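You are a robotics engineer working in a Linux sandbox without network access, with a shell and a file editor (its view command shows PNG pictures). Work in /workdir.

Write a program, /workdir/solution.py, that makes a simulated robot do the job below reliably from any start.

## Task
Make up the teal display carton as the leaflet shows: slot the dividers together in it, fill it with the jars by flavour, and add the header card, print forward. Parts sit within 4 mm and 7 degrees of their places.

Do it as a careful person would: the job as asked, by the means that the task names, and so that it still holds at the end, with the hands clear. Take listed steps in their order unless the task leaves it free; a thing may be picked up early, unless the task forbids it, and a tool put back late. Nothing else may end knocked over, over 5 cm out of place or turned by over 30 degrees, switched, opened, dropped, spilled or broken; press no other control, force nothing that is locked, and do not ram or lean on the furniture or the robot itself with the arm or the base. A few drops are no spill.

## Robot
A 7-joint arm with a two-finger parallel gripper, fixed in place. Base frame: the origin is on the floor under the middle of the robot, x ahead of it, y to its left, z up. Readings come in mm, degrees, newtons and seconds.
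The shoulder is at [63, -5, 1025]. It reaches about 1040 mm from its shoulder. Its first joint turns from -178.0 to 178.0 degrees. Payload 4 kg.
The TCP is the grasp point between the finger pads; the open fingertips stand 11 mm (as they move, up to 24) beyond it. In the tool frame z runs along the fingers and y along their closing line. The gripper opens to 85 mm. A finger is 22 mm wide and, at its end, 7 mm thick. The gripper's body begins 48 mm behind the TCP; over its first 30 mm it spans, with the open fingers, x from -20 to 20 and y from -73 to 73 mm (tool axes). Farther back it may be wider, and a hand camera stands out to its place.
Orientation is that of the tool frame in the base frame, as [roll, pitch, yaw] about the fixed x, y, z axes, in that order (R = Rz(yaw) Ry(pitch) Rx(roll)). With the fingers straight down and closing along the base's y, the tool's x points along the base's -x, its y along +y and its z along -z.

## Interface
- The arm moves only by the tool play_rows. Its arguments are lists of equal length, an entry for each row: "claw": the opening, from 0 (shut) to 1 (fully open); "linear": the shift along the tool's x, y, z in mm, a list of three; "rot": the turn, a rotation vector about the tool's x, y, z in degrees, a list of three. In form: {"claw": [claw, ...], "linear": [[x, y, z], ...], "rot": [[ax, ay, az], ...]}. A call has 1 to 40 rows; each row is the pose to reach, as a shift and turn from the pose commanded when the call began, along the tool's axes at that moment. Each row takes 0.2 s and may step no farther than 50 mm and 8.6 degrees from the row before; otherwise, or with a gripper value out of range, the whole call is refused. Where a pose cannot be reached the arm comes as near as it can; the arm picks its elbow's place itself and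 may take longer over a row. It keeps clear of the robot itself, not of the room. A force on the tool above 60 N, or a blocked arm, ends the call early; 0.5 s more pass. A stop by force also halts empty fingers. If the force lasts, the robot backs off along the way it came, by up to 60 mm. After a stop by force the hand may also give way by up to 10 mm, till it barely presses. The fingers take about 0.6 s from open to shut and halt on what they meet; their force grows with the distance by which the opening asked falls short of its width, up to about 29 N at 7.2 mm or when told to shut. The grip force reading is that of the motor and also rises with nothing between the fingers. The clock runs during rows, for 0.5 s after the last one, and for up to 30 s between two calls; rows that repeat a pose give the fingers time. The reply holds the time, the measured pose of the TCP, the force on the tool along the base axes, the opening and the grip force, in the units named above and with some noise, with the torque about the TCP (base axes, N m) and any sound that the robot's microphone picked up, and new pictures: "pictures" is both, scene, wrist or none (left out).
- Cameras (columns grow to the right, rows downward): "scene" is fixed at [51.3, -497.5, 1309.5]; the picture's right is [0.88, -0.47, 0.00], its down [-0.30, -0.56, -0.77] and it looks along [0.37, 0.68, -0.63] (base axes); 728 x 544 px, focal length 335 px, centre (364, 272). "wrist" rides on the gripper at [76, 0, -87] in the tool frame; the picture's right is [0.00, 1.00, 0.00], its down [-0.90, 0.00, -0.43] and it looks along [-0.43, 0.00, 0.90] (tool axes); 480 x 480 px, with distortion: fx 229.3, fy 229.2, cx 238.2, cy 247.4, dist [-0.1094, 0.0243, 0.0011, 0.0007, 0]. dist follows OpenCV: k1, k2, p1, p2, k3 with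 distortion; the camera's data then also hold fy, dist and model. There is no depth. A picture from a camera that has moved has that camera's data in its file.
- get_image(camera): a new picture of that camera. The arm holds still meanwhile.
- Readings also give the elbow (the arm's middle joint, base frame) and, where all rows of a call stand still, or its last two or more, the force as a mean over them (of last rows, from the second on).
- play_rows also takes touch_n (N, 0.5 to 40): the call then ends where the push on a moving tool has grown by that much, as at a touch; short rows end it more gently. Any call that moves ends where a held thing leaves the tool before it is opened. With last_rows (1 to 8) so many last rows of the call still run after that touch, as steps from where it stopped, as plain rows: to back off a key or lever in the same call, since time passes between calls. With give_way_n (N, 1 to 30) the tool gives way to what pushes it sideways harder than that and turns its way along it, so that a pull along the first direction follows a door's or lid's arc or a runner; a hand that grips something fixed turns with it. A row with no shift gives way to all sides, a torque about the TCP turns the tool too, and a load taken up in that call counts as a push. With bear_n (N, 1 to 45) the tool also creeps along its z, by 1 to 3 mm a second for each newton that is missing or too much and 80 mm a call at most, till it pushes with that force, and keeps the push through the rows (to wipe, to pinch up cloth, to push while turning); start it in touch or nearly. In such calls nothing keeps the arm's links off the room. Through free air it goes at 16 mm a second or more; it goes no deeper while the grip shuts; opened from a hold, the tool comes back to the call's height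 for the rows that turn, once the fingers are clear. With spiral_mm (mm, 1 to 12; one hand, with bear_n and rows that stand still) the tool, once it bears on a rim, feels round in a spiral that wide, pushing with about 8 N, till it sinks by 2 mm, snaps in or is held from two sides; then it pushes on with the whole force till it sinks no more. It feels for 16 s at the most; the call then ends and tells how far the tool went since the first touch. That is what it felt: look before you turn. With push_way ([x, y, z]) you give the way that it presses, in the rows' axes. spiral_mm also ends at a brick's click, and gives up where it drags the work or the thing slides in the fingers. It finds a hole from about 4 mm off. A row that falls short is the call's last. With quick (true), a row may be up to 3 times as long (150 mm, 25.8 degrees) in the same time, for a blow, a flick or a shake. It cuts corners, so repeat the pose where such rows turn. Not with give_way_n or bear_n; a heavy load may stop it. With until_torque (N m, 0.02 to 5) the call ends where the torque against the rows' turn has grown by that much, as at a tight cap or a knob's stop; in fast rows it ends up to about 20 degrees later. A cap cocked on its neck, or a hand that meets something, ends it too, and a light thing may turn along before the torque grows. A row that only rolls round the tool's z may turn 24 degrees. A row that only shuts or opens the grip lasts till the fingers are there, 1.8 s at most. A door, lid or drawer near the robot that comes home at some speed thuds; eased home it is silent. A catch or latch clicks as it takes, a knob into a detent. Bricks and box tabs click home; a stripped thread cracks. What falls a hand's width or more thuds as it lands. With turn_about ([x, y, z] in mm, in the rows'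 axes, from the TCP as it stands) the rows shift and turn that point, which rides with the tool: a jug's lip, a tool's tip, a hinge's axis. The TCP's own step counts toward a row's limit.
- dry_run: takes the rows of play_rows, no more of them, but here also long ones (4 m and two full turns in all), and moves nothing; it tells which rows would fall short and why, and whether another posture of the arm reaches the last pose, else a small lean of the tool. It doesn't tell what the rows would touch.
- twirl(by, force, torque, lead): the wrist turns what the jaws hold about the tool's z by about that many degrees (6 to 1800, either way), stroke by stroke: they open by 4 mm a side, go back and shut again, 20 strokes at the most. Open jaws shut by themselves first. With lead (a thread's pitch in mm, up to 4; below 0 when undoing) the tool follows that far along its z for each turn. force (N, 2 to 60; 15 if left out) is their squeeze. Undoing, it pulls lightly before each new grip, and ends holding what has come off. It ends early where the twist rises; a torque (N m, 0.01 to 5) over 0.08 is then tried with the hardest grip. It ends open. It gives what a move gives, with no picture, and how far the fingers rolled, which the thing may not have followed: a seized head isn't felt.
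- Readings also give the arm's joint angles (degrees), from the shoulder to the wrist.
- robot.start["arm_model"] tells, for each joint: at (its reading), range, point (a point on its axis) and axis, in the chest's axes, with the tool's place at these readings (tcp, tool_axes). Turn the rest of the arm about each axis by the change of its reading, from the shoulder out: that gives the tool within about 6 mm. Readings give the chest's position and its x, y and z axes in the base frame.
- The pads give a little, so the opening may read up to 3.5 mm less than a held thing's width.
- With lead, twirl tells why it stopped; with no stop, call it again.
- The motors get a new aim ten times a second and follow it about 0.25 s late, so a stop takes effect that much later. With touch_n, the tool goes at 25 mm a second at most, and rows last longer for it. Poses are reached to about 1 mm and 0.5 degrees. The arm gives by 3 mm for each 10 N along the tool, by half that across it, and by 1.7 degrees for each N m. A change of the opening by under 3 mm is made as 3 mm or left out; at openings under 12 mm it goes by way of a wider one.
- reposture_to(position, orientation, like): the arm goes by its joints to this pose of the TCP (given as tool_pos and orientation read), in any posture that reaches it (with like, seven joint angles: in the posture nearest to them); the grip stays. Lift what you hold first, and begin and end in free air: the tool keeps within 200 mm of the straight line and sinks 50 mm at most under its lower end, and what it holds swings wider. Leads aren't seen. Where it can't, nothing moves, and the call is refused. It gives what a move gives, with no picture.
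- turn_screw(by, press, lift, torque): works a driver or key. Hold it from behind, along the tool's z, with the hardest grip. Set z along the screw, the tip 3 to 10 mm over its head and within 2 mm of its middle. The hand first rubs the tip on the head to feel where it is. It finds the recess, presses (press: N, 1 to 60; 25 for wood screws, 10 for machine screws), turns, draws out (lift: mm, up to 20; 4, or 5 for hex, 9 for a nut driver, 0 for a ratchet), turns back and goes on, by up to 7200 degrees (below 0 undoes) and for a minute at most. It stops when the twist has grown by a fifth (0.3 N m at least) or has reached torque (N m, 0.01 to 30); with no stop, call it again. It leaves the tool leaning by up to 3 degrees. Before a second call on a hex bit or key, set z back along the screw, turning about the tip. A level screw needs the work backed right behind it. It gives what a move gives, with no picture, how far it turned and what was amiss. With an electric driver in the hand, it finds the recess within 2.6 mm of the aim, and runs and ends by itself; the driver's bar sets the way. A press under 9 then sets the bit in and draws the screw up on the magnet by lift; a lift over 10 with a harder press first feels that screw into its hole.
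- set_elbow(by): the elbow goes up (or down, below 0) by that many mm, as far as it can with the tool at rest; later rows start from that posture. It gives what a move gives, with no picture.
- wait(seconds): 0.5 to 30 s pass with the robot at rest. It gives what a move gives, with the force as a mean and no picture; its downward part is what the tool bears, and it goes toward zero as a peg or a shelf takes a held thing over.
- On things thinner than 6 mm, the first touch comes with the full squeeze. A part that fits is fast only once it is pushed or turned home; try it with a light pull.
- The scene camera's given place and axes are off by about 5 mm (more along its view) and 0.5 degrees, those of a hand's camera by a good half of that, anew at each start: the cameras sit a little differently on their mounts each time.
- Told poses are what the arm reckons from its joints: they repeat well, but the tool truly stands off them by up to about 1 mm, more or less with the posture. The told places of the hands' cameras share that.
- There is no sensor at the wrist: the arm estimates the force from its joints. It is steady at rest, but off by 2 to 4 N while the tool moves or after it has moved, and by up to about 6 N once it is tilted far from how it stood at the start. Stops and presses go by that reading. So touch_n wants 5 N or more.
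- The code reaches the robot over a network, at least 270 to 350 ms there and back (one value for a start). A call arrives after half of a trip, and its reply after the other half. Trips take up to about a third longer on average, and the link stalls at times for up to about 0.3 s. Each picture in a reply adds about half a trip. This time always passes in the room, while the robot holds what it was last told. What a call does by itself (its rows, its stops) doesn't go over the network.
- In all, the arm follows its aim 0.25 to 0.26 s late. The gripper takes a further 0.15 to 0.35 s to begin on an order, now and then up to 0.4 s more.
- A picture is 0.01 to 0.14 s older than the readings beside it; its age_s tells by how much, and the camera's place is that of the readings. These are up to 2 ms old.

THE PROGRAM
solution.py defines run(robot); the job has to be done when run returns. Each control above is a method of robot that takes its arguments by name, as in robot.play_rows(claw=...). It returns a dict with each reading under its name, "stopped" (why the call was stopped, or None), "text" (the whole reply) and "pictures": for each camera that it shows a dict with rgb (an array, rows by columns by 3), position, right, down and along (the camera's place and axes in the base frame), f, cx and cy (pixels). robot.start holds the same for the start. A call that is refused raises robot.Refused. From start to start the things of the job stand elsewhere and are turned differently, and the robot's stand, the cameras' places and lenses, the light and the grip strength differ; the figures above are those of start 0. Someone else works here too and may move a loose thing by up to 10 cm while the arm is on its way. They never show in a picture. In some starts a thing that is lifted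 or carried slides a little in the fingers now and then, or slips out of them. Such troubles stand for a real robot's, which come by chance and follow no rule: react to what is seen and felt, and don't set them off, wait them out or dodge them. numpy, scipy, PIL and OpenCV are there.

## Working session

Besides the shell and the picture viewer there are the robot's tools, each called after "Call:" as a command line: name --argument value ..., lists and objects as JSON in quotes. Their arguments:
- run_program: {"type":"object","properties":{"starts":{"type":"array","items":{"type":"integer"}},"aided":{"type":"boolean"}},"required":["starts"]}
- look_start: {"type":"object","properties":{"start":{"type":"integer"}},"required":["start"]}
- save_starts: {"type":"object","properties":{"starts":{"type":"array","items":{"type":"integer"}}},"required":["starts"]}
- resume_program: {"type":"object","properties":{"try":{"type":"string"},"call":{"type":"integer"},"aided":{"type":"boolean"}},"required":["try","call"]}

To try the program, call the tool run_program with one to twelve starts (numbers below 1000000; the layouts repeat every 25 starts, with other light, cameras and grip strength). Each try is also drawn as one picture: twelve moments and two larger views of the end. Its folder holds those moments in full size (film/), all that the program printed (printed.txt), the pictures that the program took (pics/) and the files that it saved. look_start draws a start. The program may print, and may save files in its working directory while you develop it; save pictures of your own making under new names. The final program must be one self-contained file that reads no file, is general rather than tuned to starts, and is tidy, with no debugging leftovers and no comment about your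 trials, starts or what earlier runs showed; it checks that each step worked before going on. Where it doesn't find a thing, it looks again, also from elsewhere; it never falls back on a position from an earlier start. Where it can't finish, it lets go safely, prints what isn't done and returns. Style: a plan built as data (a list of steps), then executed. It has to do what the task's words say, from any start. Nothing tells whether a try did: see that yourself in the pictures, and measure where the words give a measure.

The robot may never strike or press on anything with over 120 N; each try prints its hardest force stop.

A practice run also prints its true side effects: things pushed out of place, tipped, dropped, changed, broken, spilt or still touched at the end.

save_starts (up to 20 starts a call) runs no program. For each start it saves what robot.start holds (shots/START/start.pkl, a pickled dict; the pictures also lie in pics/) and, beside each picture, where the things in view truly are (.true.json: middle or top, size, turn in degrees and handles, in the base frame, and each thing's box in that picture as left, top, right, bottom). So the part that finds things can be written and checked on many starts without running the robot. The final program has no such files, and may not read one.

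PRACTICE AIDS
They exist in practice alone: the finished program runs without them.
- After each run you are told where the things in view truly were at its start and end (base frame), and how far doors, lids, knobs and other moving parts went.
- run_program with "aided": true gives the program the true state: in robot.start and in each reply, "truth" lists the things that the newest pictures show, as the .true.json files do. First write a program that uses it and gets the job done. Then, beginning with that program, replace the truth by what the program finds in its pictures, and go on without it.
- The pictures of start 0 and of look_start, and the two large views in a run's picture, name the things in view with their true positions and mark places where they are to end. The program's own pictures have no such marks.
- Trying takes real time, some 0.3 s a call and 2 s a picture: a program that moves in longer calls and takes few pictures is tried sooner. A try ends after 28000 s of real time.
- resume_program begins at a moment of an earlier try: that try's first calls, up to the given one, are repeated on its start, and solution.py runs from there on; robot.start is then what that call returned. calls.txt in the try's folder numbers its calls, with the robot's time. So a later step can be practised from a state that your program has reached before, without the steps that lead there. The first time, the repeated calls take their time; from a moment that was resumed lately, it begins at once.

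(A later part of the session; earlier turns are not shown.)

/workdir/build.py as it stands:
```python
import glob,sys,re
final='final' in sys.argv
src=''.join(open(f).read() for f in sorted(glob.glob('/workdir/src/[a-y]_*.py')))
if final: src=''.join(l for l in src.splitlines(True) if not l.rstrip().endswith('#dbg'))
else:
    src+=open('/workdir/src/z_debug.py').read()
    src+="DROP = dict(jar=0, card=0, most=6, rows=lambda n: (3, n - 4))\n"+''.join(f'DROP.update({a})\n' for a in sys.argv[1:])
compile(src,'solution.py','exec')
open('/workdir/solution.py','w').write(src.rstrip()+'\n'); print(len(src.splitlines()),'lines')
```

```bash
cd /workdir && cat src/a_geometry.py src/e_planning.py
```

```text
"""Makes up the drink mix display: dividers, jars by flavour, header card.

Lengths are in mm and angles in degrees.  A pose is a 4 x 4 matrix.  The frame of
a thing has its origin in the middle of its foot, x to its right, y to its back.
"""
import itertools
from contextlib import suppress
from dataclasses import dataclass, field, replace

import cv2
import numpy as np
from scipy.ndimage import gaussian_filter1d, maximum_filter
from scipy.optimize import least_squares
from scipy.spatial.transform import Rotation


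# ----------------------------------------------------------------- geometry

X, Y, Z = np.eye(3)


def wrap(angle):
    return (angle + 180.0) % 360.0 - 180.0


def unit(v):
    return v / np.maximum(np.linalg.norm(v, axis=-1, keepdims=True), 1e-9)


def heading(angle):
    a = np.radians(angle)
    return np.stack([np.cos(a), np.sin(a), np.zeros_like(a)], -1)


def bearing(v):
    return float(np.degrees(np.arctan2(v[1], v[0])))


def pose(place=(0, 0, 0), yaw=0.0, tilt=0.0, lean=0.0):
    """A frame turned about z, then leant about its x, then with its x tilted up."""
    (ca, ct, cl), (sa, st, sl) = (f(np.radians([yaw, tilt, lean])) for f in (np.cos, np.sin))
    frame = np.eye(4)
    frame[:3, :3] = (np.array([[ca, -sa, 0], [sa, ca, 0], [0, 0, 1]])
                     @ np.array([[1, 0, 0], [0, cl, -sl], [0, sl, cl]])
                     @ np.array([[ct, 0, -st], [0, 1, 0], [st, 0, ct]]))
    frame[:3, 3] = place
    return frame


def angles(frame):
    """The yaw, tilt and lean of a frame."""
    yaw, lean, dip = Rotation.from_matrix(frame[:3, :3]).as_euler("ZXY", degrees=True)
    return np.array([yaw, -dip, lean])


def origin(frame):
    return frame[:3, 3]


def yaw_of(frame):
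    return bearing(frame[:3, 0])


def inverse(frame):
    return np.linalg.inv(frame)


def apply(frame, points):
    return np.asarray(points, float) @ frame[:3, :3].T + origin(frame)


def raised(frame, height):
    return pose(Z * height) @ frame


def turn_of(frame):
    return Rotation.from_matrix(frame[:3, :3]).as_rotvec(degrees=True)


def twist(shift, turn):
    frame = pose(shift)
    frame[:3, :3] = Rotation.from_rotvec(turn, degrees=True).as_matrix()
    return frame


def gap(a, b):
    """The distance and the angle between two poses."""
    step = inverse(a) @ b
    return np.linalg.norm(origin(step)), np.linalg.norm(turn_of(step))


@dataclass(eq=False)
class Solid:
    """A box standing on its frame's origin, with its upright edges rounded."""
    frame: np.ndarray
    size: tuple
    rounding: float = 0.0

    def distance(self, points):
        half = np.array(self.size) / 2
        local = np.abs((points - origin(self.frame)) @ self.frame[:3, :3] - Z * half[2]) - half
        x, y, z = local[..., 0] + self.rounding, local[..., 1] + self.rounding, local[..., 2]
        side = np.hypot(np.maximum(x, 0), np.maximum(y, 0)) + np.minimum(np.maximum(x, y), 0) - self.rounding
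        return np.hypot(np.maximum(side, 0), np.maximum(z, 0)) + np.minimum(np.maximum(side, z), 0)


def room_at(points, solids):
    """The distance from each point to the nearest solid."""
    return np.min([solid.distance(points) for solid in solids], 0)


def clearance(points, solids, ample=30.0):
    """The least distance between points and solids, as far as it is less than ample."""
    least = ample
    for solid in solids:
        low = points[points[:, 2] < origin(solid.frame)[2] + solid.size[2] + ample]
        least = solid.distance(low).min(initial=least)
    return least


# ----------------------------------------------------------------- planning

CARD_OPENING, JAR_OPENING, STRAY_OPENING, JAR_RELEASE = 15.0, 70.0, 62.0, 58.0
ENTRY = CARTON[2] - CARTON_FLOOR    # a part is so far above its seat when it meets the rim
HOVER = 22.0                        # the room left under what is carried
SAG = 10.0                          # and more in case it has slid in the fingers


def outline(part):
    """Points on the edges of a part, in the frame of what holds it."""
    wide, deep, tall = part.size
    if part.kind in CARDS:
        return apply(part.seat, box_points((-wide / 2, -deep / 2, 0), (wide / 2, deep / 2, tall), 4))
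    return apply(part.seat, np.vstack([heading(np.arange(0, 360, 12)) * wide / 2 + Z * z for z in (0, 25, 50, tall)]))


def plan_route(arm, goal, points, bench, step):
    """Poses that take the hand up, across and down to a goal, clear of a jar wherever one may have been put."""
    solids, floor = bench.solids(), bench.table + JAR[2]

    def room(hands):
        return clearance(np.vstack([apply(hand, points) for hand in hands]), solids)

    def through(corners, *pace):
        return [arm.within_reach(hand) for a, b in zip(corners, corners[1:]) for hand in arm.line(a, b, *pace)]

    ends = (arm.aim, goal)
    turn, tight = gap(*ends)[1], min(room([goal]), HOVER) - 1.5
    lowest = min(origin(end)[2] for end in ends)
    if np.linalg.norm((origin(goal) - origin(arm.aim))[:2]) > 30 or turn > 20:
        lowest = max(lowest, floor + HOVER - min((points @ end[2, :3]).min() for end in ends))
    for height in lowest + np.arange(0, 300, 15):
        over = [arm.within_reach(raised(end, max(0, height - origin(end)[2]))) for end in ends]
        if room(over) < HOVER - 1 or room([goal] + through([goal, over[1]], 10, 4)) < tight:
            continue
        direct = over[:1] + arm.line(*over, 10, 4)
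        middle = direct[len(direct) // 2]
        inward = -heading(arm.azimuth(origin(middle))) * np.clip(220 - arm.spare_reach(middle), 0, 100) / 100
        for detour in (60, 130) if turn > 45 else (0, 60, 130):
            corners = [over[0], arm.within_reach(pose(inward * detour) @ middle), over[1]]
            if room(over + through(corners, 12, 4)) >= HOVER - 1:
                legs = [through(leg, step) for leg in ([ends[0], over[0]], corners, [over[1], goal])]
                return [hand for leg in legs for hand in leg + leg[-1:]]
    raise Setback("no clear way for the hand")


def crowding(room, least):
    """A cost that grows as the room falls toward the least that will do, and is infinite below."""
    return np.inf if room < least else max(0, least + 6 - room) ** 2 / 6


@dataclass(order=True)
class Grip:
    """A way to move a part: the hand's frame in the part's, and the frame in which the part ends."""
    cost: float
    hand: np.ndarray = field(default=None, compare=False)
    seat: np.ndarray = field(default=None, compare=False)


def hand_cost(arm, hand, lift, points, solids, least):
    """How awkward and how crowded it is to work at a pose and to rise from it."""
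    outward = max(0, hand[:3, 2] @ heading(arm.azimuth(origin(hand))))
    cost = max(arm.strain(hand), arm.strain(raised(hand, lift))) + 15 * outward
    return cost + crowding(clearance(apply(hand, points), solids), least) if np.isfinite(cost) else cost


def card_grips(arm, bench, card):
    """The grips by which a card can be drawn out of the block."""
    length, _, tall = card.size
    frame, solids, points = bench.block @ upright(card.seat), bench.solids(card), hand_points(CARD_OPENING)
    depth = 22 if card.kind == "header" else 15
    grips = []
    for along, yaw, tilt in itertools.product(np.linspace(-0.3, 0.3, 7) * length, (0, 180), range(-28, 50, 7)):
        grip = pose((along, 0, tall - depth), yaw, tilt) @ pose(Z * 12)
        cost = abs(along) / 15 + (tilt / 25) ** 2 + hand_cost(arm, frame @ grip, 45, points, solids, 2)
        grips.append(Grip(cost, grip))
    return sorted(grip for grip in grips if np.isfinite(grip.cost))


def card_placing(arm, holder, seats, grips, solids):
    """The best of the grips for setting a card into one of the seats of a holder."""
    points, best = hand_points(CARD_OPENING), Grip(np.inf)
    for grip, seat in itertools.product(grips, seats):
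        if grip.cost < best.cost:
            cost = grip.cost + hand_cost(arm, holder @ seat @ grip.hand, 95, points, solids, 2)
            best = min(best, Grip(cost, grip.hand, seat))
    return best


def seats_of(goal):
    """A divider may go in either way round; the header may not."""
    return [goal.seat] if goal.kind == "header" else [goal.seat, goal.seat @ pose(yaw=180)]


def best_heading(arm, foot, grip, yaws, opening, solids, least):
    """The cost and the yaw of the best way to hold a jar that stands at foot."""
    points = hand_points(opening)
    solids = [solid for solid in solids if solid.distance(origin(foot) + Z * 20) < 170]
    return min((hand_cost(arm, foot @ pose(yaw=yaw) @ grip, JAR[2] + HOVER, points, solids, least), yaw) for yaw in yaws)


def jar_hold(tilt):
    return pose(Z * (JAR[2] - 13), tilt=tilt) @ pose(Z * 8)


def jar_placing(arm, bench, goal, hold):
    """The cost and the turn of the best way to set a held jar into its cell."""
    yaws = np.arange(0, 360, 7.5) - yaw_of(hold)
    return best_heading(arm, bench.carton @ goal.seat, hold, yaws, JAR_RELEASE, bench.solids(goal), -1.5)


def jar_grip(arm, bench, jar, goal, opening):
    grips = []
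    for tilt in (12, 18, 24, 30, 36):
        hold = jar_hold(tilt)
        cost, yaw = best_heading(arm, jar.seat, hold, np.arange(0, 360, 10), opening, bench.solids(jar), (opening - 60) / 3)
        grips.append(Grip(cost + jar_placing(arm, bench, goal, hold)[0] + tilt / 12, pose(yaw=yaw) @ hold))
    return min(grips)


def rescue_grip(arm, bench, jar, least):
    """The best way to take up a stray jar and stand it on a free spot, or else to lay it there for another grip."""
    table = Solid(raised(bench.carton, -50), (3000, 3000, 50))
    solids, points = bench.solids(jar), hand_points(STRAY_OPENING)
    spots, grips = bench.free_spots(jar)[:3], []
    for height, yaw, tilt in itertools.product((26, 42, 58, 72), range(0, 360, 12), range(-150, 151, 15)):
        grip = pose(Z * height, yaw, tilt) @ pose(Z * 8)
        hand = jar.seat @ grip
        level, shallow = hand[2, 2] > 0.6 and abs(hand[2, 1]) < 0.22, jar.solid().distance(apply(hand, Z * 22)) > -5
        if level and shallow and clearance(apply(hand, points), [table, jar.solid()]) > 4:
            cost = hand_cost(arm, hand, JAR[2], points, solids, least) + 3 * abs(hand[2, 1]) + abs(height - 45) / 15
            grips.append(Grip(cost + 4 * (1 - hand[2, 2]), grip, pose(yaw=-yaw)))
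    best = Grip(np.inf)
    for grip in sorted(grips):
        side = -np.sign(angles(grip.seat @ grip.hand)[1])
        lying = pose(Z * JAR[0] / 2, tilt=90 * side) @ pose(-Z * JAR[2] / 2)
        for (effort, attitude), spot, yaw in itertools.product(((0, pose()), (14, lying)), spots, range(0, 360, 20)):
            seat = spot @ pose(yaw=yaw) @ attitude @ grip.seat
            hand = seat @ grip.hand
            cost = grip.cost + effort + 4 * (1 - hand[2, 2])
            if cost < best.cost and hand[2, 2] > 0.2 and clearance(apply(hand, points), [table]) > 12:
                cost += hand_cost(arm, hand, JAR[2] + HOVER, points, solids, 4)
                best = min(best, Grip(cost + crowding(clearance(outline(Part(jar.kind, seat)), solids), 4), grip.hand, seat))
    return best


def carton_draw(arm, bench):
    """The least pull of the carton toward the robot after which the header can be put in."""
    grips, inward = card_grips(arm, bench, bench.card("header")), -heading(arm.azimuth(origin(bench.carton)))
    costs = [(card_placing(arm, pose(inward * pull) @ bench.carton, [HEADER.seat], grips, []).cost
              + (6 + pull / 30 if pull else 0), pull) for pull in range(0, 161, 20)]
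    return inward * min(costs)[1]


def block_path(block, pull, turn):
    """The frames of the block as it is drawn toward its front and turned on the way."""
    return list(itertools.accumulate([block] + [pose((0, -pull / 12, 0), turn / 12)] * 12, np.matmul))


def block_draw(arm, bench):
    """The least pull and turn of the block after which the header can be taken out of it."""
    others = replace(bench, block=None).solids()
    points = np.vstack([outline(card) for card in bench.stock] + [box_points((-50, -100, 0), (50, 100, 22), 5)])
    least, best = min(8, clearance(apply(bench.block, points), others) - 1), (np.inf, 0, 0)
    draws = [(pull, turn) for pull in (0, 14, 26, 38) for turn in (0, -7, 7, -14, 14, -21, 21) if abs(turn) <= pull]
    for pull, turn in draws:
        effort = 5 + pull / 20 + abs(turn) / 10 if pull else 0
        path = block_path(bench.block, pull, turn)
        if effort < best[0] and clearance(np.vstack([apply(frame, points) for frame in path[::3]]), others) >= least:
            grips = card_grips(arm, replace(bench, block=path[-1]), bench.card("header"))
            best = min(best, (effort + card_placing(arm, path[-1], SPARE_SLOTS, grips, []).cost, pull, turn))
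    return best[1:]
```

```bash
cd /workdir && python3 build.py final && cmp solution.py dev/solution_ok1.py && echo same
```

```text
1789 lines
same
```

Call:
run_program --starts '[400,401,402,403,404,405,407,414,416,419,421,423]'

```text
start 400: the program ran to its end; ended at 800 s after 187 calls; force stops 0; side effects: none; picture: runs/032_start400/film.png
truly, at the start (base frame, mm): display carton middle [611.0, -192.0, 767.0], turned -135.0 degrees; brown divider strip middle [736.0, -29.0, 771.0], turned -136.0 degrees; white divider strip middle [793.0, -88.0, 771.0], turned -136.0 degrees; brown divider strip middle [765.0, -58.0, 771.0], turned -136.0 degrees; white divider strip middle [821.0, -118.0, 771.0], turned -136.0 degrees; header card middle [848.0, -146.0, 821.0], turned -136.0 degrees; orange trial jar middle [736.0, 63.0, 782.0], turned -147.0 degrees; orange trial jar middle [502.0, -54.0, 782.0], turned -55.0 degrees; orange trial jar middle [488.0, -331.0, 782.0], turned -27.0 degrees; lemon trial jar middle [567.0, -6.0, 782.0], turned -37.0 degrees; lemon trial jar middle [448.0, -249.0, 782.0], turned -74.0 degrees; lemon trial jar middle [577.0, -376.0, 782.0], turned -14.0 degrees; guava trial jar middle [649.0, 27.0, 782.0], turned -29.0 degrees; guava trial jar middle [454.0, -118.0, 782.0], turned 138.0 degrees; guava trial jar middle [331.0, -239.0, 782.0], turned -50.0 degrees; slotted block middle [795.0, -90.0, 751.0], turned -136.0 degrees
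truly, at the end (base frame, mm): display carton middle [622.0, -189.0, 767.0], turned -135.0 degrees; brown divider strip middle [639.0, -206.0, 769.0], turned -135.0 degrees; white divider strip middle [639.0, -166.0, 769.0], turned 135.0 degrees; brown divider strip middle [599.0, -165.0, 769.0], turned -135.0 degrees; white divider strip middle [599.0, -205.0, 769.0], turned 135.0 degrees; header card middle [682.0, -251.0, 819.0], turned -136.0 degrees; orange trial jar middle [661.0, -146.0, 786.0], turned -172.0 degrees; orange trial jar middle [620.0, -105.0, 786.0], turned -3.0 degrees; orange trial jar middle [701.0, -187.0, 786.0], turned -2.0 degrees; lemon trial jar middle [620.0, -186.0, 786.0], turned -8.0 degrees; lemon trial jar middle [580.0, -146.0, 786.0], turned 5.0 degrees; lemon trial jar middle [660.0, -227.0, 786.0], turned 34.0 degrees; guava trial jar middle [619.0, -267.0, 786.0], turned -21.0 degrees; guava trial jar middle [579.0, -227.0, 786.0], turned -142.0 degrees; guava trial jar middle [539.0, -185.0, 786.0], turned -80.0 degrees; drink mix display leaflet middle [823.0, -412.0, 873.0], turned -140.0 degrees
The display is made up.

start 401: the program ran to its end; ended at 461 s after 75 calls; force stops 0; side effects: none; picture: runs/032_start401/film.png
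truly, at the start (base frame, mm): display carton middle [620.0, -198.0, 767.0], turned -144.0 degrees; brown divider strip middle [749.0, 72.0, 771.0], turned -166.0 degrees; white divider strip middle [768.0, -7.0, 771.0], turned -166.0 degrees; brown divider strip middle [759.0, 33.0, 771.0], turned -166.0 degrees; white divider strip middle [778.0, -47.0, 771.0], turned -166.0 degrees; header card middle [788.0, -85.0, 821.0], turned -166.0 degrees; orange trial jar middle [716.0, 178.0, 782.0], turned -51.0 degrees; orange trial jar middle [476.0, -43.0, 782.0], turned -47.0 degrees; orange trial jar middle [486.0, -304.0, 782.0], turned -25.0 degrees; lemon trial jar middle [520.0, 44.0, 782.0], turned 25.0 degrees; lemon trial jar middle [371.0, -237.0, 782.0], turned -71.0 degrees; lemon trial jar middle [576.0, -389.0, 782.0], turned -28.0 degrees; guava trial jar middle [577.0, 92.0, 782.0], turned -43.0 degrees; guava trial jar middle [397.0, -148.0, 782.0], turned -55.0 degrees; guava trial jar middle [301.0, -180.0, 782.0], turned 164.0 degrees
truly, at the end (base frame, mm): display carton middle [620.0, -198.0, 767.0], turned -144.0 degrees; brown divider strip middle [749.0, 72.0, 771.0], turned -166.0 degrees; white divider strip middle [768.0, -7.0, 771.0], turned -166.0 degrees; brown divider strip middle [759.0, 33.0, 771.0], turned -166.0 degrees; white divider strip middle [778.0, -47.0, 771.0], turned -166.0 degrees; header card middle [788.0, -85.0, 821.0], turned -166.0 degrees; orange trial jar middle [716.0, 178.0, 782.0], turned -51.0 degrees; orange trial jar middle [476.0, -43.0, 782.0], turned -47.0 degrees; orange trial jar middle [486.0, -304.0, 782.0], turned -25.0 degrees; lemon trial jar middle [520.0, 44.0, 782.0], turned 25.0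 degrees; lemon trial jar middle [371.0, -237.0, 782.0], turned -71.0 degrees; lemon trial jar middle [576.0, -389.0, 782.0], turned -28.0 degrees; guava trial jar middle [577.0, 92.0, 782.0], turned -43.0 degrees; guava trial jar middle [397.0, -148.0, 782.0], turned -55.0 degrees; guava trial jar middle [301.0, -180.0, 782.0], turned 164.0 degrees; drink mix display leaflet middle [786.0, -400.0, 873.0], turned -139.0 degrees
Could not find the cards and the jars: the cards are not in sight
Could not find the cards and the jars: the cards are not in sight
Could not find the cards and the jars: the cards are not in sight
Could not find the cards and the jars: the cards are not in sight
Could not find the cards and the jars: the cards are not in sight
Could not find the cards and the jars: the cards are not in sight
Could not find the cards and the jars: the cards are not in sight
Not done: find the cards and the jars; slot in the back brown divider; slot in the front brown divider; bring the header within reach; slot in the left white divider; set the header aside to make room for the hand; slot in the right white divider; put the orange jar in the back row; put the lemon jar in the back row; put the guava jar in the back row; put the orange jar in the middle row; put the lemon jar in the middle row; put the guava jar in the middle row; put the orange jar in the front row; put the lemon jar in the front row; put the guava jar in the front row; check the jars; bring the header's slot within reach; add the header card, print forward; put the carton back; check the display

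start 402: the program ran to its end; ended at 808 s after 189 calls; force stops 0; side effects: none; picture: runs/032_start402/film.png
truly, at the start (base frame, mm): display carton middle [565.0, -240.0, 767.0], turned -131.0 degrees; brown divider strip middle [745.0, -4.0, 771.0], turned -158.0 degrees; white divider strip middle [775.0, -80.0, 771.0], turned -158.0 degrees; brown divider strip middle [760.0, -42.0, 771.0], turned -158.0 degrees; white divider strip middle [790.0, -119.0, 771.0], turned -158.0 degrees; header card middle [805.0, -155.0, 821.0], turned -158.0 degrees; orange trial jar middle [711.0, 93.0, 782.0], turned -47.0 degrees; orange trial jar middle [461.0, -86.0, 782.0], turned -54.0 degrees; orange trial jar middle [366.0, -365.0, 782.0], turned 70.0 degrees; lemon trial jar middle [529.0, -32.0, 782.0], turned -37.0 degrees; lemon trial jar middle [364.0, -248.0, 782.0], turned 112.0 degrees; lemon trial jar middle [497.0, -418.0, 782.0], turned 70.0 degrees; guava trial jar middle [581.0, 48.0, 782.0], turned -119.0 degrees; guava trial jar middle [334.0, -160.0, 782.0], turned 84.0 degrees; guava trial jar middle [271.0, -225.0, 782.0], turned 115.0 degrees
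truly, at the end (base frame, mm): display carton middle [582.0, -235.0, 767.0], turned -131.0 degrees; brown divider strip middle [601.0, -251.0, 769.0], turned -131.0 degrees; white divider strip middle [598.0, -211.0, 769.0], turned 139.0 degrees; brown divider strip middle [558.0, -213.0, 769.0], turned -131.0 degrees; white divider strip middle [561.0, -253.0, 769.0], turned 139.0 degrees; header card middle [646.0, -293.0, 819.0], turned -132.0 degrees; orange trial jar middle [659.0, -227.0, 786.0], turned -76.0 degrees; orange trial jar middle [573.0, -151.0, 786.0], turned -123.0 degrees; orange trial jar middle [615.0, -191.0, 786.0], turned 52.0 degrees; lemon trial jar middle [580.0, -234.0, 786.0], turned -74.0 degrees; lemon trial jar middle [535.0, -195.0, 786.0], turned 86.0 degrees; lemon trial jar middle [621.0, -269.0, 786.0], turned 122.0 degrees; guava trial jar middle [584.0, -313.0, 786.0], turned -138.0 degrees; guava trial jar middle [545.0, -275.0, 786.0], turned -150.0 degrees; guava trial jar middle [498.0, -237.0, 786.0], turned 78.0 degrees; drink mix display leaflet middle [760.0, -430.0, 873.0], turned -137.0 degrees
Could not set the header aside to make room for the hand: the header card did not go in
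The display is made up.

start 403: the program ran to its end; ended at 879 s after 203 calls; force stops 0; side effects: none; picture: runs/032_start403/film.png
truly, at the start (base frame, mm): display carton middle [673.0, -199.0, 767.0], turned -93.0 degrees; brown divider strip middle [583.0, 28.0, 771.0], turned -89.0 degrees; white divider strip middle [665.0, 29.0, 771.0], turned -89.0 degrees; brown divider strip middle [624.0, 28.0, 771.0], turned -89.0 degrees; white divider strip middle [706.0, 29.0, 771.0], turned -89.0 degrees; header card middle [745.0, 29.0, 821.0], turned -89.0 degrees; orange trial jar middle [637.0, 195.0, 782.0], turned 75.0 degrees; orange trial jar middle [507.0, -191.0, 782.0], turned -83.0 degrees; orange trial jar middle [670.0, -366.0, 782.0], turned 82.0 degrees; lemon trial jar middle [516.0, -113.0, 782.0], turned 24.0 degrees; lemon trial jar middle [583.0, -348.0, 782.0], turned -112.0 degrees; lemon trial jar middle [812.0, -363.0, 782.0], turned 58.0 degrees; guava trial jar middle [501.0, -12.0, 782.0], turned 5.0 degrees; guava trial jar middle [498.0, -282.0, 782.0], turned 74.0 degrees; guava trial jar middle [506.0, -365.0, 782.0], turned 79.0 degrees
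truly, at the end (base frame, mm): display carton middle [677.0, -224.0, 767.0], turned -90.0 degrees; brown divider strip middle [701.0, -224.0, 769.0], turned 90.0 degrees; white divider strip middle [673.0, -196.0, 769.0], turned -179.0 degrees; brown divider strip middle [644.0, -224.0, 769.0], turned 90.0 degrees; white divider strip middle [673.0, -253.0, 769.0], turned -180.0 degrees; header card middle [765.0, -224.0, 819.0], turned -90.0 degrees; orange trial jar middle [730.0, -167.0, 786.0], turned 33.0 degrees; orange trial jar middle [616.0, -167.0, 786.0], turned -38.0 degrees; orange trial jar middle [674.0, -167.0, 786.0], turned 107.0 degrees; lemon trial jar middle [674.0, -224.0, 786.0], turned 39.0 degrees; lemon trial jar middle [731.0, -224.0, 786.0], turned -164.0 degrees; lemon trial jar middle [617.0, -224.0, 786.0], turned 134.0 degrees; guava trial jar middle [616.0, -282.0, 786.0], turned 0.0 degrees; guava trial jar middle [673.0, -281.0, 786.0], turned 129.0 degrees; guava trial jar middle [731.0, -281.0, 786.0], turned 97.0 degrees; drink mix display leaflet middle [906.0, -74.0, 873.0], turned -88.0 degrees
Could not slot in the front brown divider: the brown card did not go in
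Could not put the orange jar in the back row: the orange jar is not where it was
The display is made up.

start 404: the program ran to its end; ended at 2908 s after 731 calls; force stops 0; side effects: none; picture: runs/032_start404/film.png
truly, at the start (base frame, mm): display carton middle [613.0, -155.0, 767.0], turned 137.0 degrees; brown divider strip middle [732.0, 22.0, 771.0], turned -129.0 degrees; white divider strip middle [796.0, -29.0, 771.0], turned -129.0 degrees; brown divider strip middle [764.0, -4.0, 771.0], turned -129.0 degrees; white divider strip middle [828.0, -55.0, 771.0], turned -129.0 degrees; header card middle [858.0, -79.0, 821.0], turned -129.0 degrees; orange trial jar middle [680.0, 127.0, 782.0], turned 172.0 degrees; orange trial jar middle [502.0, -64.0, 782.0], turned 118.0 degrees; orange trial jar middle [438.0, -302.0, 782.0], turned -36.0 degrees; lemon trial jar middle [534.0, 27.0, 782.0], turned -34.0 degrees; lemon trial jar middle [399.0, -230.0, 782.0], turned 135.0 degrees; lemon trial jar middle [540.0, -383.0, 782.0], turned 117.0 degrees; guava trial jar middle [608.0, 86.0, 782.0], turned -52.0 degrees; guava trial jar middle [398.0, -102.0, 782.0], turned 3.0 degrees; guava trial jar middle [342.0, -177.0, 782.0], turned -93.0 degrees
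truly, at the end (base frame, mm): display carton middle [631.0, -166.0, 767.0], turned 137.0 degrees; brown divider strip middle [615.0, -185.0, 769.0], turned 137.0 degrees; white divider strip middle [655.0, -183.0, 769.0], turned -134.0 degrees; brown divider strip middle [654.0, -143.0, 769.0], turned 137.0 degrees; white divider strip middle [613.0, -144.0, 769.0], turned -133.0 degrees; header card middle [572.0, -229.0, 819.0], turned 136.0 degrees; orange trial jar middle [637.0, -242.0, 786.0], turned 141.0 degrees; orange trial jar middle [716.0, -160.0, 786.0], turned -170.0 degrees; orange trial jar middle [675.0, -202.0, 786.0], turned -28.0 degrees; lemon trial jar middle [635.0, -162.0, 786.0], turned -169.0 degrees; lemon trial jar middle [674.0, -121.0, 786.0], turned 16.0 degrees; lemon trial jar middle [595.0, -204.0, 786.0], turned 123.0 degrees; guava trial jar middle [553.0, -164.0, 786.0], turned -106.0 degrees; guava trial jar middle [634.0, -82.0, 786.0], turned 29.0 degrees; guava trial jar middle [593.0, -123.0, 786.0], turned 128.0 degrees; slotted block middle [796.0, -31.0, 751.0], turned -129.0 degrees
Could not slot in the back brown divider: the brown card did not go in
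Could not put the lemon jar in the back row: the lemon jar is not where it was
Could not put the lemon jar in the middle row: the lemon jar has slipped out of the fingers
Could not put the guava jar in the middle row: the guava jar has slipped out of the fingers
Could not put the lemon jar in the front row: the guava jar has slipped out of the fingers
Could not put the guava jar in the front row: the guava jar has slipped out of the fingers
Could not put the guava jar in the front row: the guava jar has slipped out of the fingers
Could not put the guava jar in the front row: no guava jar is within reach
Could not put the guava jar in the front row: no guava jar is within reach
Could not add the header card, print forward: the header card is not in its place
Could not add the header card, print forward: the header card has fallen where it cannot be picked up
Could not add the header card, print forward: the header card has fallen where it cannot be picked up
Could not add the header card, print forward: the header card has fallen where it cannot be picked up
Could not add the header card, print forward: the header card has fallen where it cannot be picked up
Could not add the header card, print forward: the header card has fallen where it cannot be picked up
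Could not add the header card, print forward: the header card has fallen where it cannot be picked up
Not done: add the header card, print forward; put the carton back; check the display

start 405: the program ran to its end; ended at 889 s after 211 calls; force stops 0; side effects: none; picture: runs/032_start405/film.png
truly, at the start (base frame, mm): display carton middle [623.0, 327.0, 767.0], turned -44.0 degrees; brown divider strip middle [413.0, 461.0, 771.0], turned -39.0 degrees; white divider strip middle [465.0, 524.0, 771.0], turned -39.0 degrees; brown divider strip middle [439.0, 492.0, 771.0], turned -39.0 degrees; white divider strip middle [491.0, 556.0, 771.0], turned -39.0 degrees; header card middle [516.0, 586.0, 821.0], turned -39.0 degrees; orange trial jar middle [329.0, 604.0, 782.0], turned -29.0 degrees; orange trial jar middle [491.0, 220.0, 782.0], turned 22.0 degrees; orange trial jar middle [774.0, 232.0, 782.0], turned -145.0 degrees; lemon trial jar middle [425.0, 284.0, 782.0], turned 51.0 degrees; lemon trial jar middle [652.0, 159.0, 782.0], turned 45.0 degrees; lemon trial jar middle [840.0, 285.0, 782.0], turned 47.0 degrees; guava trial jar middle [344.0, 338.0, 782.0], turned 149.0 degrees; guava trial jar middle [562.0, 180.0, 782.0], turned 33.0 degrees; guava trial jar middle [626.0, 71.0, 782.0], turned -140.0 degrees; wing nut middle [205.0, 658.0, 749.0], turned -25.0 degrees
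truly, at the end (base frame, mm): display carton middle [618.0, 325.0, 767.0], turned -46.0 degrees; brown divider strip middle [635.0, 343.0, 769.0], turned 134.0 degrees; white divider strip middle [595.0, 344.0, 769.0], turned -136.0 degrees; brown divider strip middle [594.0, 303.0, 769.0], turned 134.0 degrees; white divider strip middle [635.0, 302.0, 769.0], turned -136.0 degrees; header card middle [680.0, 385.0, 819.0], turned -46.0 degrees; orange trial jar middle [617.0, 405.0, 786.0], turned -62.0 degrees; orange trial jar middle [576.0, 365.0, 786.0], turned 63.0 degrees; orange trial jar middle [533.0, 325.0, 786.0], turned -106.0 degrees; lemon trial jar middle [616.0, 325.0, 786.0], turned 153.0 degrees; lemon trial jar middle [657.0, 363.0, 786.0], turned -4.0 degrees; lemon trial jar middle [573.0, 283.0, 786.0], turned 116.0 degrees; guava trial jar middle [613.0, 242.0, 786.0], turned -122.0 degrees; guava trial jar middle [654.0, 282.0, 786.0], turned 92.0 degrees; guava trial jar middle [697.0, 322.0, 786.0], turned -159.0 degrees; slotted block middle [436.0, 499.0, 751.0], turned -59.0 degrees
The display is made up.

start 407: the program ran to its end; ended at 810 s after 189 calls; force stops 0; side effects: none; picture: runs/032_start407/film.png
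truly, at the start (base frame, mm): display carton middle [716.0, -69.0, 767.0], turned 179.0 degrees; brown divider strip middle [619.0, 152.0, 771.0], turned -91.0 degrees; white divider strip middle [701.0, 151.0, 771.0], turned -91.0 degrees; brown divider strip middle [660.0, 152.0, 771.0], turned -91.0 degrees; white divider strip middle [742.0, 151.0, 771.0], turned -91.0 degrees; header card middle [781.0, 150.0, 821.0], turned -91.0 degrees; orange trial jar middle [592.0, 331.0, 782.0], turned 126.0 degrees; orange trial jar middle [505.0, -43.0, 782.0], turned 93.0 degrees; orange trial jar middle [630.0, -210.0, 782.0], turned 15.0 degrees; lemon trial jar middle [507.0, 45.0, 782.0], turned -23.0 degrees; lemon trial jar middle [527.0, -241.0, 782.0], turned 102.0 degrees; lemon trial jar middle [760.0, -222.0, 782.0], turned 10.0 degrees; guava trial jar middle [549.0, 161.0, 782.0], turned 13.0 degrees; guava trial jar middle [452.0, -116.0, 782.0], turned 105.0 degrees; guava trial jar middle [443.0, -208.0, 782.0], turned 176.0 degrees
truly, at the end (base frame, mm): display carton middle [727.0, -78.0, 767.0], turned 179.0 degrees; brown divider strip middle [726.0, -102.0, 769.0], turned 179.0 degrees; white divider strip middle [755.0, -74.0, 769.0], turned 89.0 degrees; brown divider strip middle [728.0, -45.0, 769.0], turned 179.0 degrees; white divider strip middle [698.0, -72.0, 769.0], turned 89.0 degrees; header card middle [726.0, -164.0, 819.0], turned 179.0 degrees; orange trial jar middle [785.0, -132.0, 786.0], turned 87.0 degrees; orange trial jar middle [786.0, -18.0, 786.0], turned -11.0 degrees; orange trial jar middle [784.0, -75.0, 786.0], turned -39.0 degrees; lemon trial jar middle [729.0, -18.0, 786.0], turned -129.0 degrees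; lemon trial jar middle [728.0, -75.0, 786.0], turned 106.0 degrees; lemon trial jar middle [727.0, -131.0, 786.0], turned 22.0 degrees; guava trial jar middle [670.0, -131.0, 786.0], turned 14.0 degrees; guava trial jar middle [672.0, -16.0, 786.0], turned 139.0 degrees; guava trial jar middle [671.0, -73.0, 786.0], turned 100.0 degrees; drink mix display leaflet middle [961.0, -68.0, 873.0], turned -86.0 degrees
The display is made up.

start 414: the program ran to its end; ended at 823 s after 192 calls; force stops 0; side effects: none; picture: runs/032_start414/film.png
truly, at the start (base frame, mm): display carton middle [618.0, -184.0, 767.0], turned -47.0 degrees; brown divider strip middle [749.0, 38.0, 771.0], turned -150.0 degrees; white divider strip middle [790.0, -33.0, 771.0], turned -150.0 degrees; brown divider strip middle [769.0, 3.0, 771.0], turned -150.0 degrees; white divider strip middle [811.0, -68.0, 771.0], turned -150.0 degrees; header card middle [830.0, -102.0, 821.0], turned -150.0 degrees; orange trial jar middle [682.0, 114.0, 782.0], turned 126.0 degrees; orange trial jar middle [469.0, -30.0, 782.0], turned -37.0 degrees; orange trial jar middle [520.0, -303.0, 782.0], turned -48.0 degrees; lemon trial jar middle [556.0, 3.0, 782.0], turned -46.0 degrees; lemon trial jar middle [387.0, -223.0, 782.0], turned -10.0 degrees; lemon trial jar middle [471.0, -354.0, 782.0], turned 127.0 degrees; guava trial jar middle [625.0, 44.0, 782.0], turned -56.0 degrees; guava trial jar middle [458.0, -121.0, 782.0], turned -45.0 degrees; guava trial jar middle [371.0, -130.0, 782.0], turned 135.0 degrees
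truly, at the end (base frame, mm): display carton middle [629.0, -191.0, 767.0], turned -45.0 degrees; brown divider strip middle [647.0, -174.0, 769.0], turned 135.0 degrees; white divider strip middle [606.0, -174.0, 769.0], turned -135.0 degrees; brown divider strip middle [606.0, -214.0, 769.0], turned 135.0 degrees; white divider strip middle [647.0, -214.0, 769.0], turned -135.0 degrees; header card middle [691.0, -131.0, 819.0], turned -46.0 degrees; orange trial jar middle [627.0, -113.0, 786.0], turned 108.0 degrees; orange trial jar middle [546.0, -193.0, 786.0], turned -90.0 degrees; orange trial jar middle [587.0, -153.0, 786.0], turned -11.0 degrees; lemon trial jar middle [626.0, -194.0, 786.0], turned -86.0 degrees; lemon trial jar middle [586.0, -234.0, 786.0], turned 90.0 degrees; lemon trial jar middle [667.0, -154.0, 786.0], turned 112.0 degrees; guava trial jar middle [707.0, -194.0, 786.0], turned -72.0 degrees; guava trial jar middle [666.0, -234.0, 786.0], turned 35.0 degrees; guava trial jar middle [624.0, -276.0, 786.0], turned 74.0 degrees; drink mix display leaflet middle [796.0, -426.0, 873.0], turned -138.0 degrees
Could not set the header aside to make room for the hand: the header card did not go in
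The display is made up.

start 416: the program ran to its end; ended at 817 s after 190 calls; force stops 0; side effects: none; picture: runs/032_start416/film.png
truly, at the start (base frame, mm): display carton middle [617.0, -200.0, 767.0], turned -135.0 degrees; brown divider strip middle [752.0, 107.0, 771.0], turned -167.0 degrees; white divider strip middle [770.0, 27.0, 771.0], turned -167.0 degrees; brown divider strip middle [761.0, 67.0, 771.0], turned -167.0 degrees; white divider strip middle [779.0, -13.0, 771.0], turned -167.0 degrees; header card middle [787.0, -51.0, 821.0], turned -167.0 degrees; orange trial jar middle [647.0, 170.0, 782.0], turned -93.0 degrees; orange trial jar middle [497.0, -57.0, 782.0], turned -49.0 degrees; orange trial jar middle [463.0, -341.0, 782.0], turned 15.0 degrees; lemon trial jar middle [571.0, -13.0, 782.0], turned -33.0 degrees; lemon trial jar middle [424.0, -262.0, 782.0], turned -71.0 degrees; lemon trial jar middle [579.0, -449.0, 782.0], turned 161.0 degrees; guava trial jar middle [576.0, 94.0, 782.0], turned -50.0 degrees; guava trial jar middle [398.0, -118.0, 782.0], turned -40.0 degrees; guava trial jar middle [345.0, -212.0, 782.0], turned 19.0 degrees
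truly, at the end (base frame, mm): display carton middle [627.0, -194.0, 767.0], turned -134.0 degrees; brown divider strip middle [644.0, -211.0, 769.0], turned -134.0 degrees; white divider strip middle [644.0, -171.0, 769.0], turned 136.0 degrees; brown divider strip middle [603.0, -171.0, 769.0], turned -134.0 degrees; white divider strip middle [604.0, -211.0, 769.0], turned 136.0 degrees; header card middle [688.0, -255.0, 819.0], turned -135.0 degrees; orange trial jar middle [702.0, -189.0, 786.0], turned -130.0 degrees; orange trial jar middle [623.0, -111.0, 786.0], turned -3.0 degrees; orange trial jar middle [664.0, -151.0, 786.0], turned 22.0 degrees; lemon trial jar middle [624.0, -191.0, 786.0], turned -2.0 degrees; lemon trial jar middle [585.0, -152.0, 786.0], turned 19.0 degrees; lemon trial jar middle [666.0, -230.0, 786.0], turned -157.0 degrees; guava trial jar middle [626.0, -272.0, 786.0], turned -71.0 degrees; guava trial jar middle [543.0, -192.0, 786.0], turned -99.0 degrees; guava trial jar middle [584.0, -232.0, 786.0], turned -20.0 degrees; drink mix display leaflet middle [844.0, -327.0, 873.0], turned -142.0 degrees
Could not put the lemon jar in the back row: the lemon jar is not where it was
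The display is made up.

start 419: the program ran to its end; ended at 802 s after 188 calls; force stops 0; side effects: none; picture: runs/032_start419/film.png
truly, at the start (base frame, mm): display carton middle [622.0, -269.0, 767.0], turned -136.0 degrees; brown divider strip middle [714.0, -57.0, 771.0], turned -135.0 degrees; white divider strip middle [772.0, -115.0, 771.0], turned -135.0 degrees; brown divider strip middle [743.0, -86.0, 771.0], turned -135.0 degrees; white divider strip middle [801.0, -144.0, 771.0], turned -135.0 degrees; header card middle [829.0, -171.0, 821.0], turned -135.0 degrees; orange trial jar middle [727.0, 58.0, 782.0], turned -174.0 degrees; orange trial jar middle [526.0, -168.0, 782.0], turned -46.0 degrees; orange trial jar middle [482.0, -342.0, 782.0], turned -132.0 degrees; lemon trial jar middle [579.0, -76.0, 782.0], turned -15.0 degrees; lemon trial jar middle [364.0, -340.0, 782.0], turned -113.0 degrees; lemon trial jar middle [577.0, -511.0, 782.0], turned -165.0 degrees; guava trial jar middle [637.0, -3.0, 782.0], turned 58.0 degrees; guava trial jar middle [455.0, -203.0, 782.0], turned -61.0 degrees; guava trial jar middle [409.0, -276.0, 782.0], turned -49.0 degrees; slotted block middle [774.0, -117.0, 751.0], turned -135.0 degrees
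truly, at the end (base frame, mm): display carton middle [630.0, -263.0, 767.0], turned -137.0 degrees; brown divider strip middle [647.0, -280.0, 769.0], turned -137.0 degrees; white divider strip middle [648.0, -240.0, 769.0], turned 133.0 degrees; brown divider strip middle [608.0, -238.0, 769.0], turned -137.0 degrees; white divider strip middle [607.0, -278.0, 769.0], turned 133.0 degrees; header card middle [689.0, -326.0, 819.0], turned -137.0 degrees; orange trial jar middle [670.0, -221.0, 786.0], turned 159.0 degrees; orange trial jar middle [630.0, -179.0, 786.0], turned -83.0 degrees; orange trial jar middle [709.0, -263.0, 786.0], turned -117.0 degrees; lemon trial jar middle [628.0, -260.0, 786.0], turned 12.0 degrees; lemon trial jar middle [589.0, -217.0, 786.0], turned -115.0 degrees; lemon trial jar middle [667.0, -301.0, 786.0], turned -119.0 degrees; guava trial jar middle [625.0, -340.0, 786.0], turned 63.0 degrees; guava trial jar middle [548.0, -257.0, 786.0], turned 17.0 degrees; guava trial jar middle [587.0, -298.0, 786.0], turned 39.0 degrees; drink mix display leaflet middle [871.0, -403.0, 873.0], turned -151.0 degrees
The display is made up.

start 421: the program ran to its end; ended at 828 s after 193 calls; force stops 0; side effects: none; picture: runs/032_start421/film.png
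truly, at the start (base frame, mm): display carton middle [585.0, -176.0, 767.0], turned -138.0 degrees; brown divider strip middle [703.0, 105.0, 771.0], turned -149.0 degrees; white divider strip middle [744.0, 34.0, 771.0], turned -149.0 degrees; brown divider strip middle [724.0, 69.0, 771.0], turned -149.0 degrees; white divider strip middle [765.0, -1.0, 771.0], turned -149.0 degrees; header card middle [785.0, -35.0, 821.0], turned -149.0 degrees; orange trial jar middle [633.0, 175.0, 782.0], turned -57.0 degrees; orange trial jar middle [466.0, -27.0, 782.0], turned -159.0 degrees; orange trial jar middle [442.0, -281.0, 782.0], turned 102.0 degrees; lemon trial jar middle [543.0, 23.0, 782.0], turned -41.0 degrees; lemon trial jar middle [389.0, -187.0, 782.0], turned -68.0 degrees; lemon trial jar middle [503.0, -351.0, 782.0], turned 103.0 degrees; guava trial jar middle [509.0, 110.0, 782.0], turned 159.0 degrees; guava trial jar middle [423.0, -99.0, 782.0], turned -111.0 degrees; guava trial jar middle [280.0, -183.0, 782.0], turned 54.0 degrees; drink mix display leaflet middle [814.0, -257.0, 873.0], turned -134.0 degrees
truly, at the end (base frame, mm): display carton middle [596.0, -173.0, 767.0], turned -139.0 degrees; brown divider strip middle [612.0, -191.0, 769.0], turned -139.0 degrees; white divider strip middle [614.0, -151.0, 769.0], turned 131.0 degrees; brown divider strip middle [574.0, -148.0, 769.0], turned -139.0 degrees; white divider strip middle [571.0, -188.0, 769.0], turned 131.0 degrees; header card middle [652.0, -238.0, 819.0], turned -139.0 degrees; orange trial jar middle [672.0, -175.0, 786.0], turned -96.0 degrees; orange trial jar middle [598.0, -89.0, 786.0], turned 129.0 degrees; orange trial jar middle [638.0, -133.0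, 786.0], turned 170.0 degrees; lemon trial jar middle [594.0, -170.0, 786.0], turned -6.0 degrees; lemon trial jar middle [555.0, -126.0, 786.0], turned -112.0 degrees; lemon trial jar middle [631.0, -212.0, 786.0], turned 147.0 degrees; guava trial jar middle [586.0, -250.0, 786.0], turned 102.0 degrees; guava trial jar middle [551.0, -207.0, 786.0], turned -25.0 degrees; guava trial jar middle [512.0, -164.0, 786.0], turned 0.0 degrees; drink mix display leaflet middle [814.0, -257.0, 873.0], turned -134.0 degrees
Could not find the carton: the views of the carton disagree
The display is made up.

start 423: the program ran to its end; ended at 830 s after 191 calls; force stops 0; side effects: none; picture: runs/032_start423/film.png
truly, at the start (base frame, mm): display carton middle [626.0, -73.0, 767.0], turned -132.0 degrees; brown divider strip middle [718.0, 148.0, 771.0], turned -137.0 degrees; white divider strip middle [774.0, 88.0, 771.0], turned -137.0 degrees; brown divider strip middle [746.0, 118.0, 771.0], turned -137.0 degrees; white divider strip middle [802.0, 58.0, 771.0], turned -137.0 degrees; header card middle [829.0, 30.0, 821.0], turned -137.0 degrees; orange trial jar middle [676.0, 272.0, 782.0], turned 8.0 degrees; orange trial jar middle [473.0, 36.0, 782.0], turned -5.0 degrees; orange trial jar middle [462.0, -218.0, 782.0], turned -86.0 degrees; lemon trial jar middle [546.0, 89.0, 782.0], turned -24.0 degrees; lemon trial jar middle [403.0, -132.0, 782.0], turned -56.0 degrees; lemon trial jar middle [531.0, -343.0, 782.0], turned 93.0 degrees; guava trial jar middle [635.0, 153.0, 782.0], turned -58.0 degrees; guava trial jar middle [371.0, -16.0, 782.0], turned -151.0 degrees; guava trial jar middle [319.0, -75.0, 782.0],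 turned -149.0 degrees; drink mix display leaflet middle [834.0, -247.0, 873.0], turned -153.0 degrees
truly, at the end (base frame, mm): display carton middle [638.0, -70.0, 767.0], turned -133.0 degrees; brown divider strip middle [655.0, -87.0, 769.0], turned -133.0 degrees; white divider strip middle [654.0, -47.0, 769.0], turned 137.0 degrees; brown divider strip middle [614.0, -48.0, 769.0], turned -133.0 degrees; white divider strip middle [615.0, -89.0, 769.0], turned 136.0 degrees; header card middle [701.0, -130.0, 819.0], turned -133.0 degrees; orange trial jar middle [716.0, -65.0, 786.0], turned -18.0 degrees; orange trial jar middle [634.0, 13.0, 786.0], turned 50.0 degrees; orange trial jar middle [675.0, -25.0, 786.0], turned -112.0 degrees; lemon trial jar middle [636.0, -68.0, 786.0], turned -72.0 degrees; lemon trial jar middle [593.0, -28.0, 786.0], turned -104.0 degrees; lemon trial jar middle [677.0, -107.0, 786.0], turned 142.0 degrees; guava trial jar middle [638.0, -149.0, 786.0], turned -50.0 degrees; guava trial jar middle [597.0, -109.0, 786.0], turned -59.0 degrees; guava trial jar middle [555.0, -70.0, 786.0], turned -37.0 degrees; drink mix display leaflet middle [834.0, -247.0, 873.0], turned -153.0 degrees
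Could not put the guava jar in the front row: the guava jar is not where it was
The display is made up.
```

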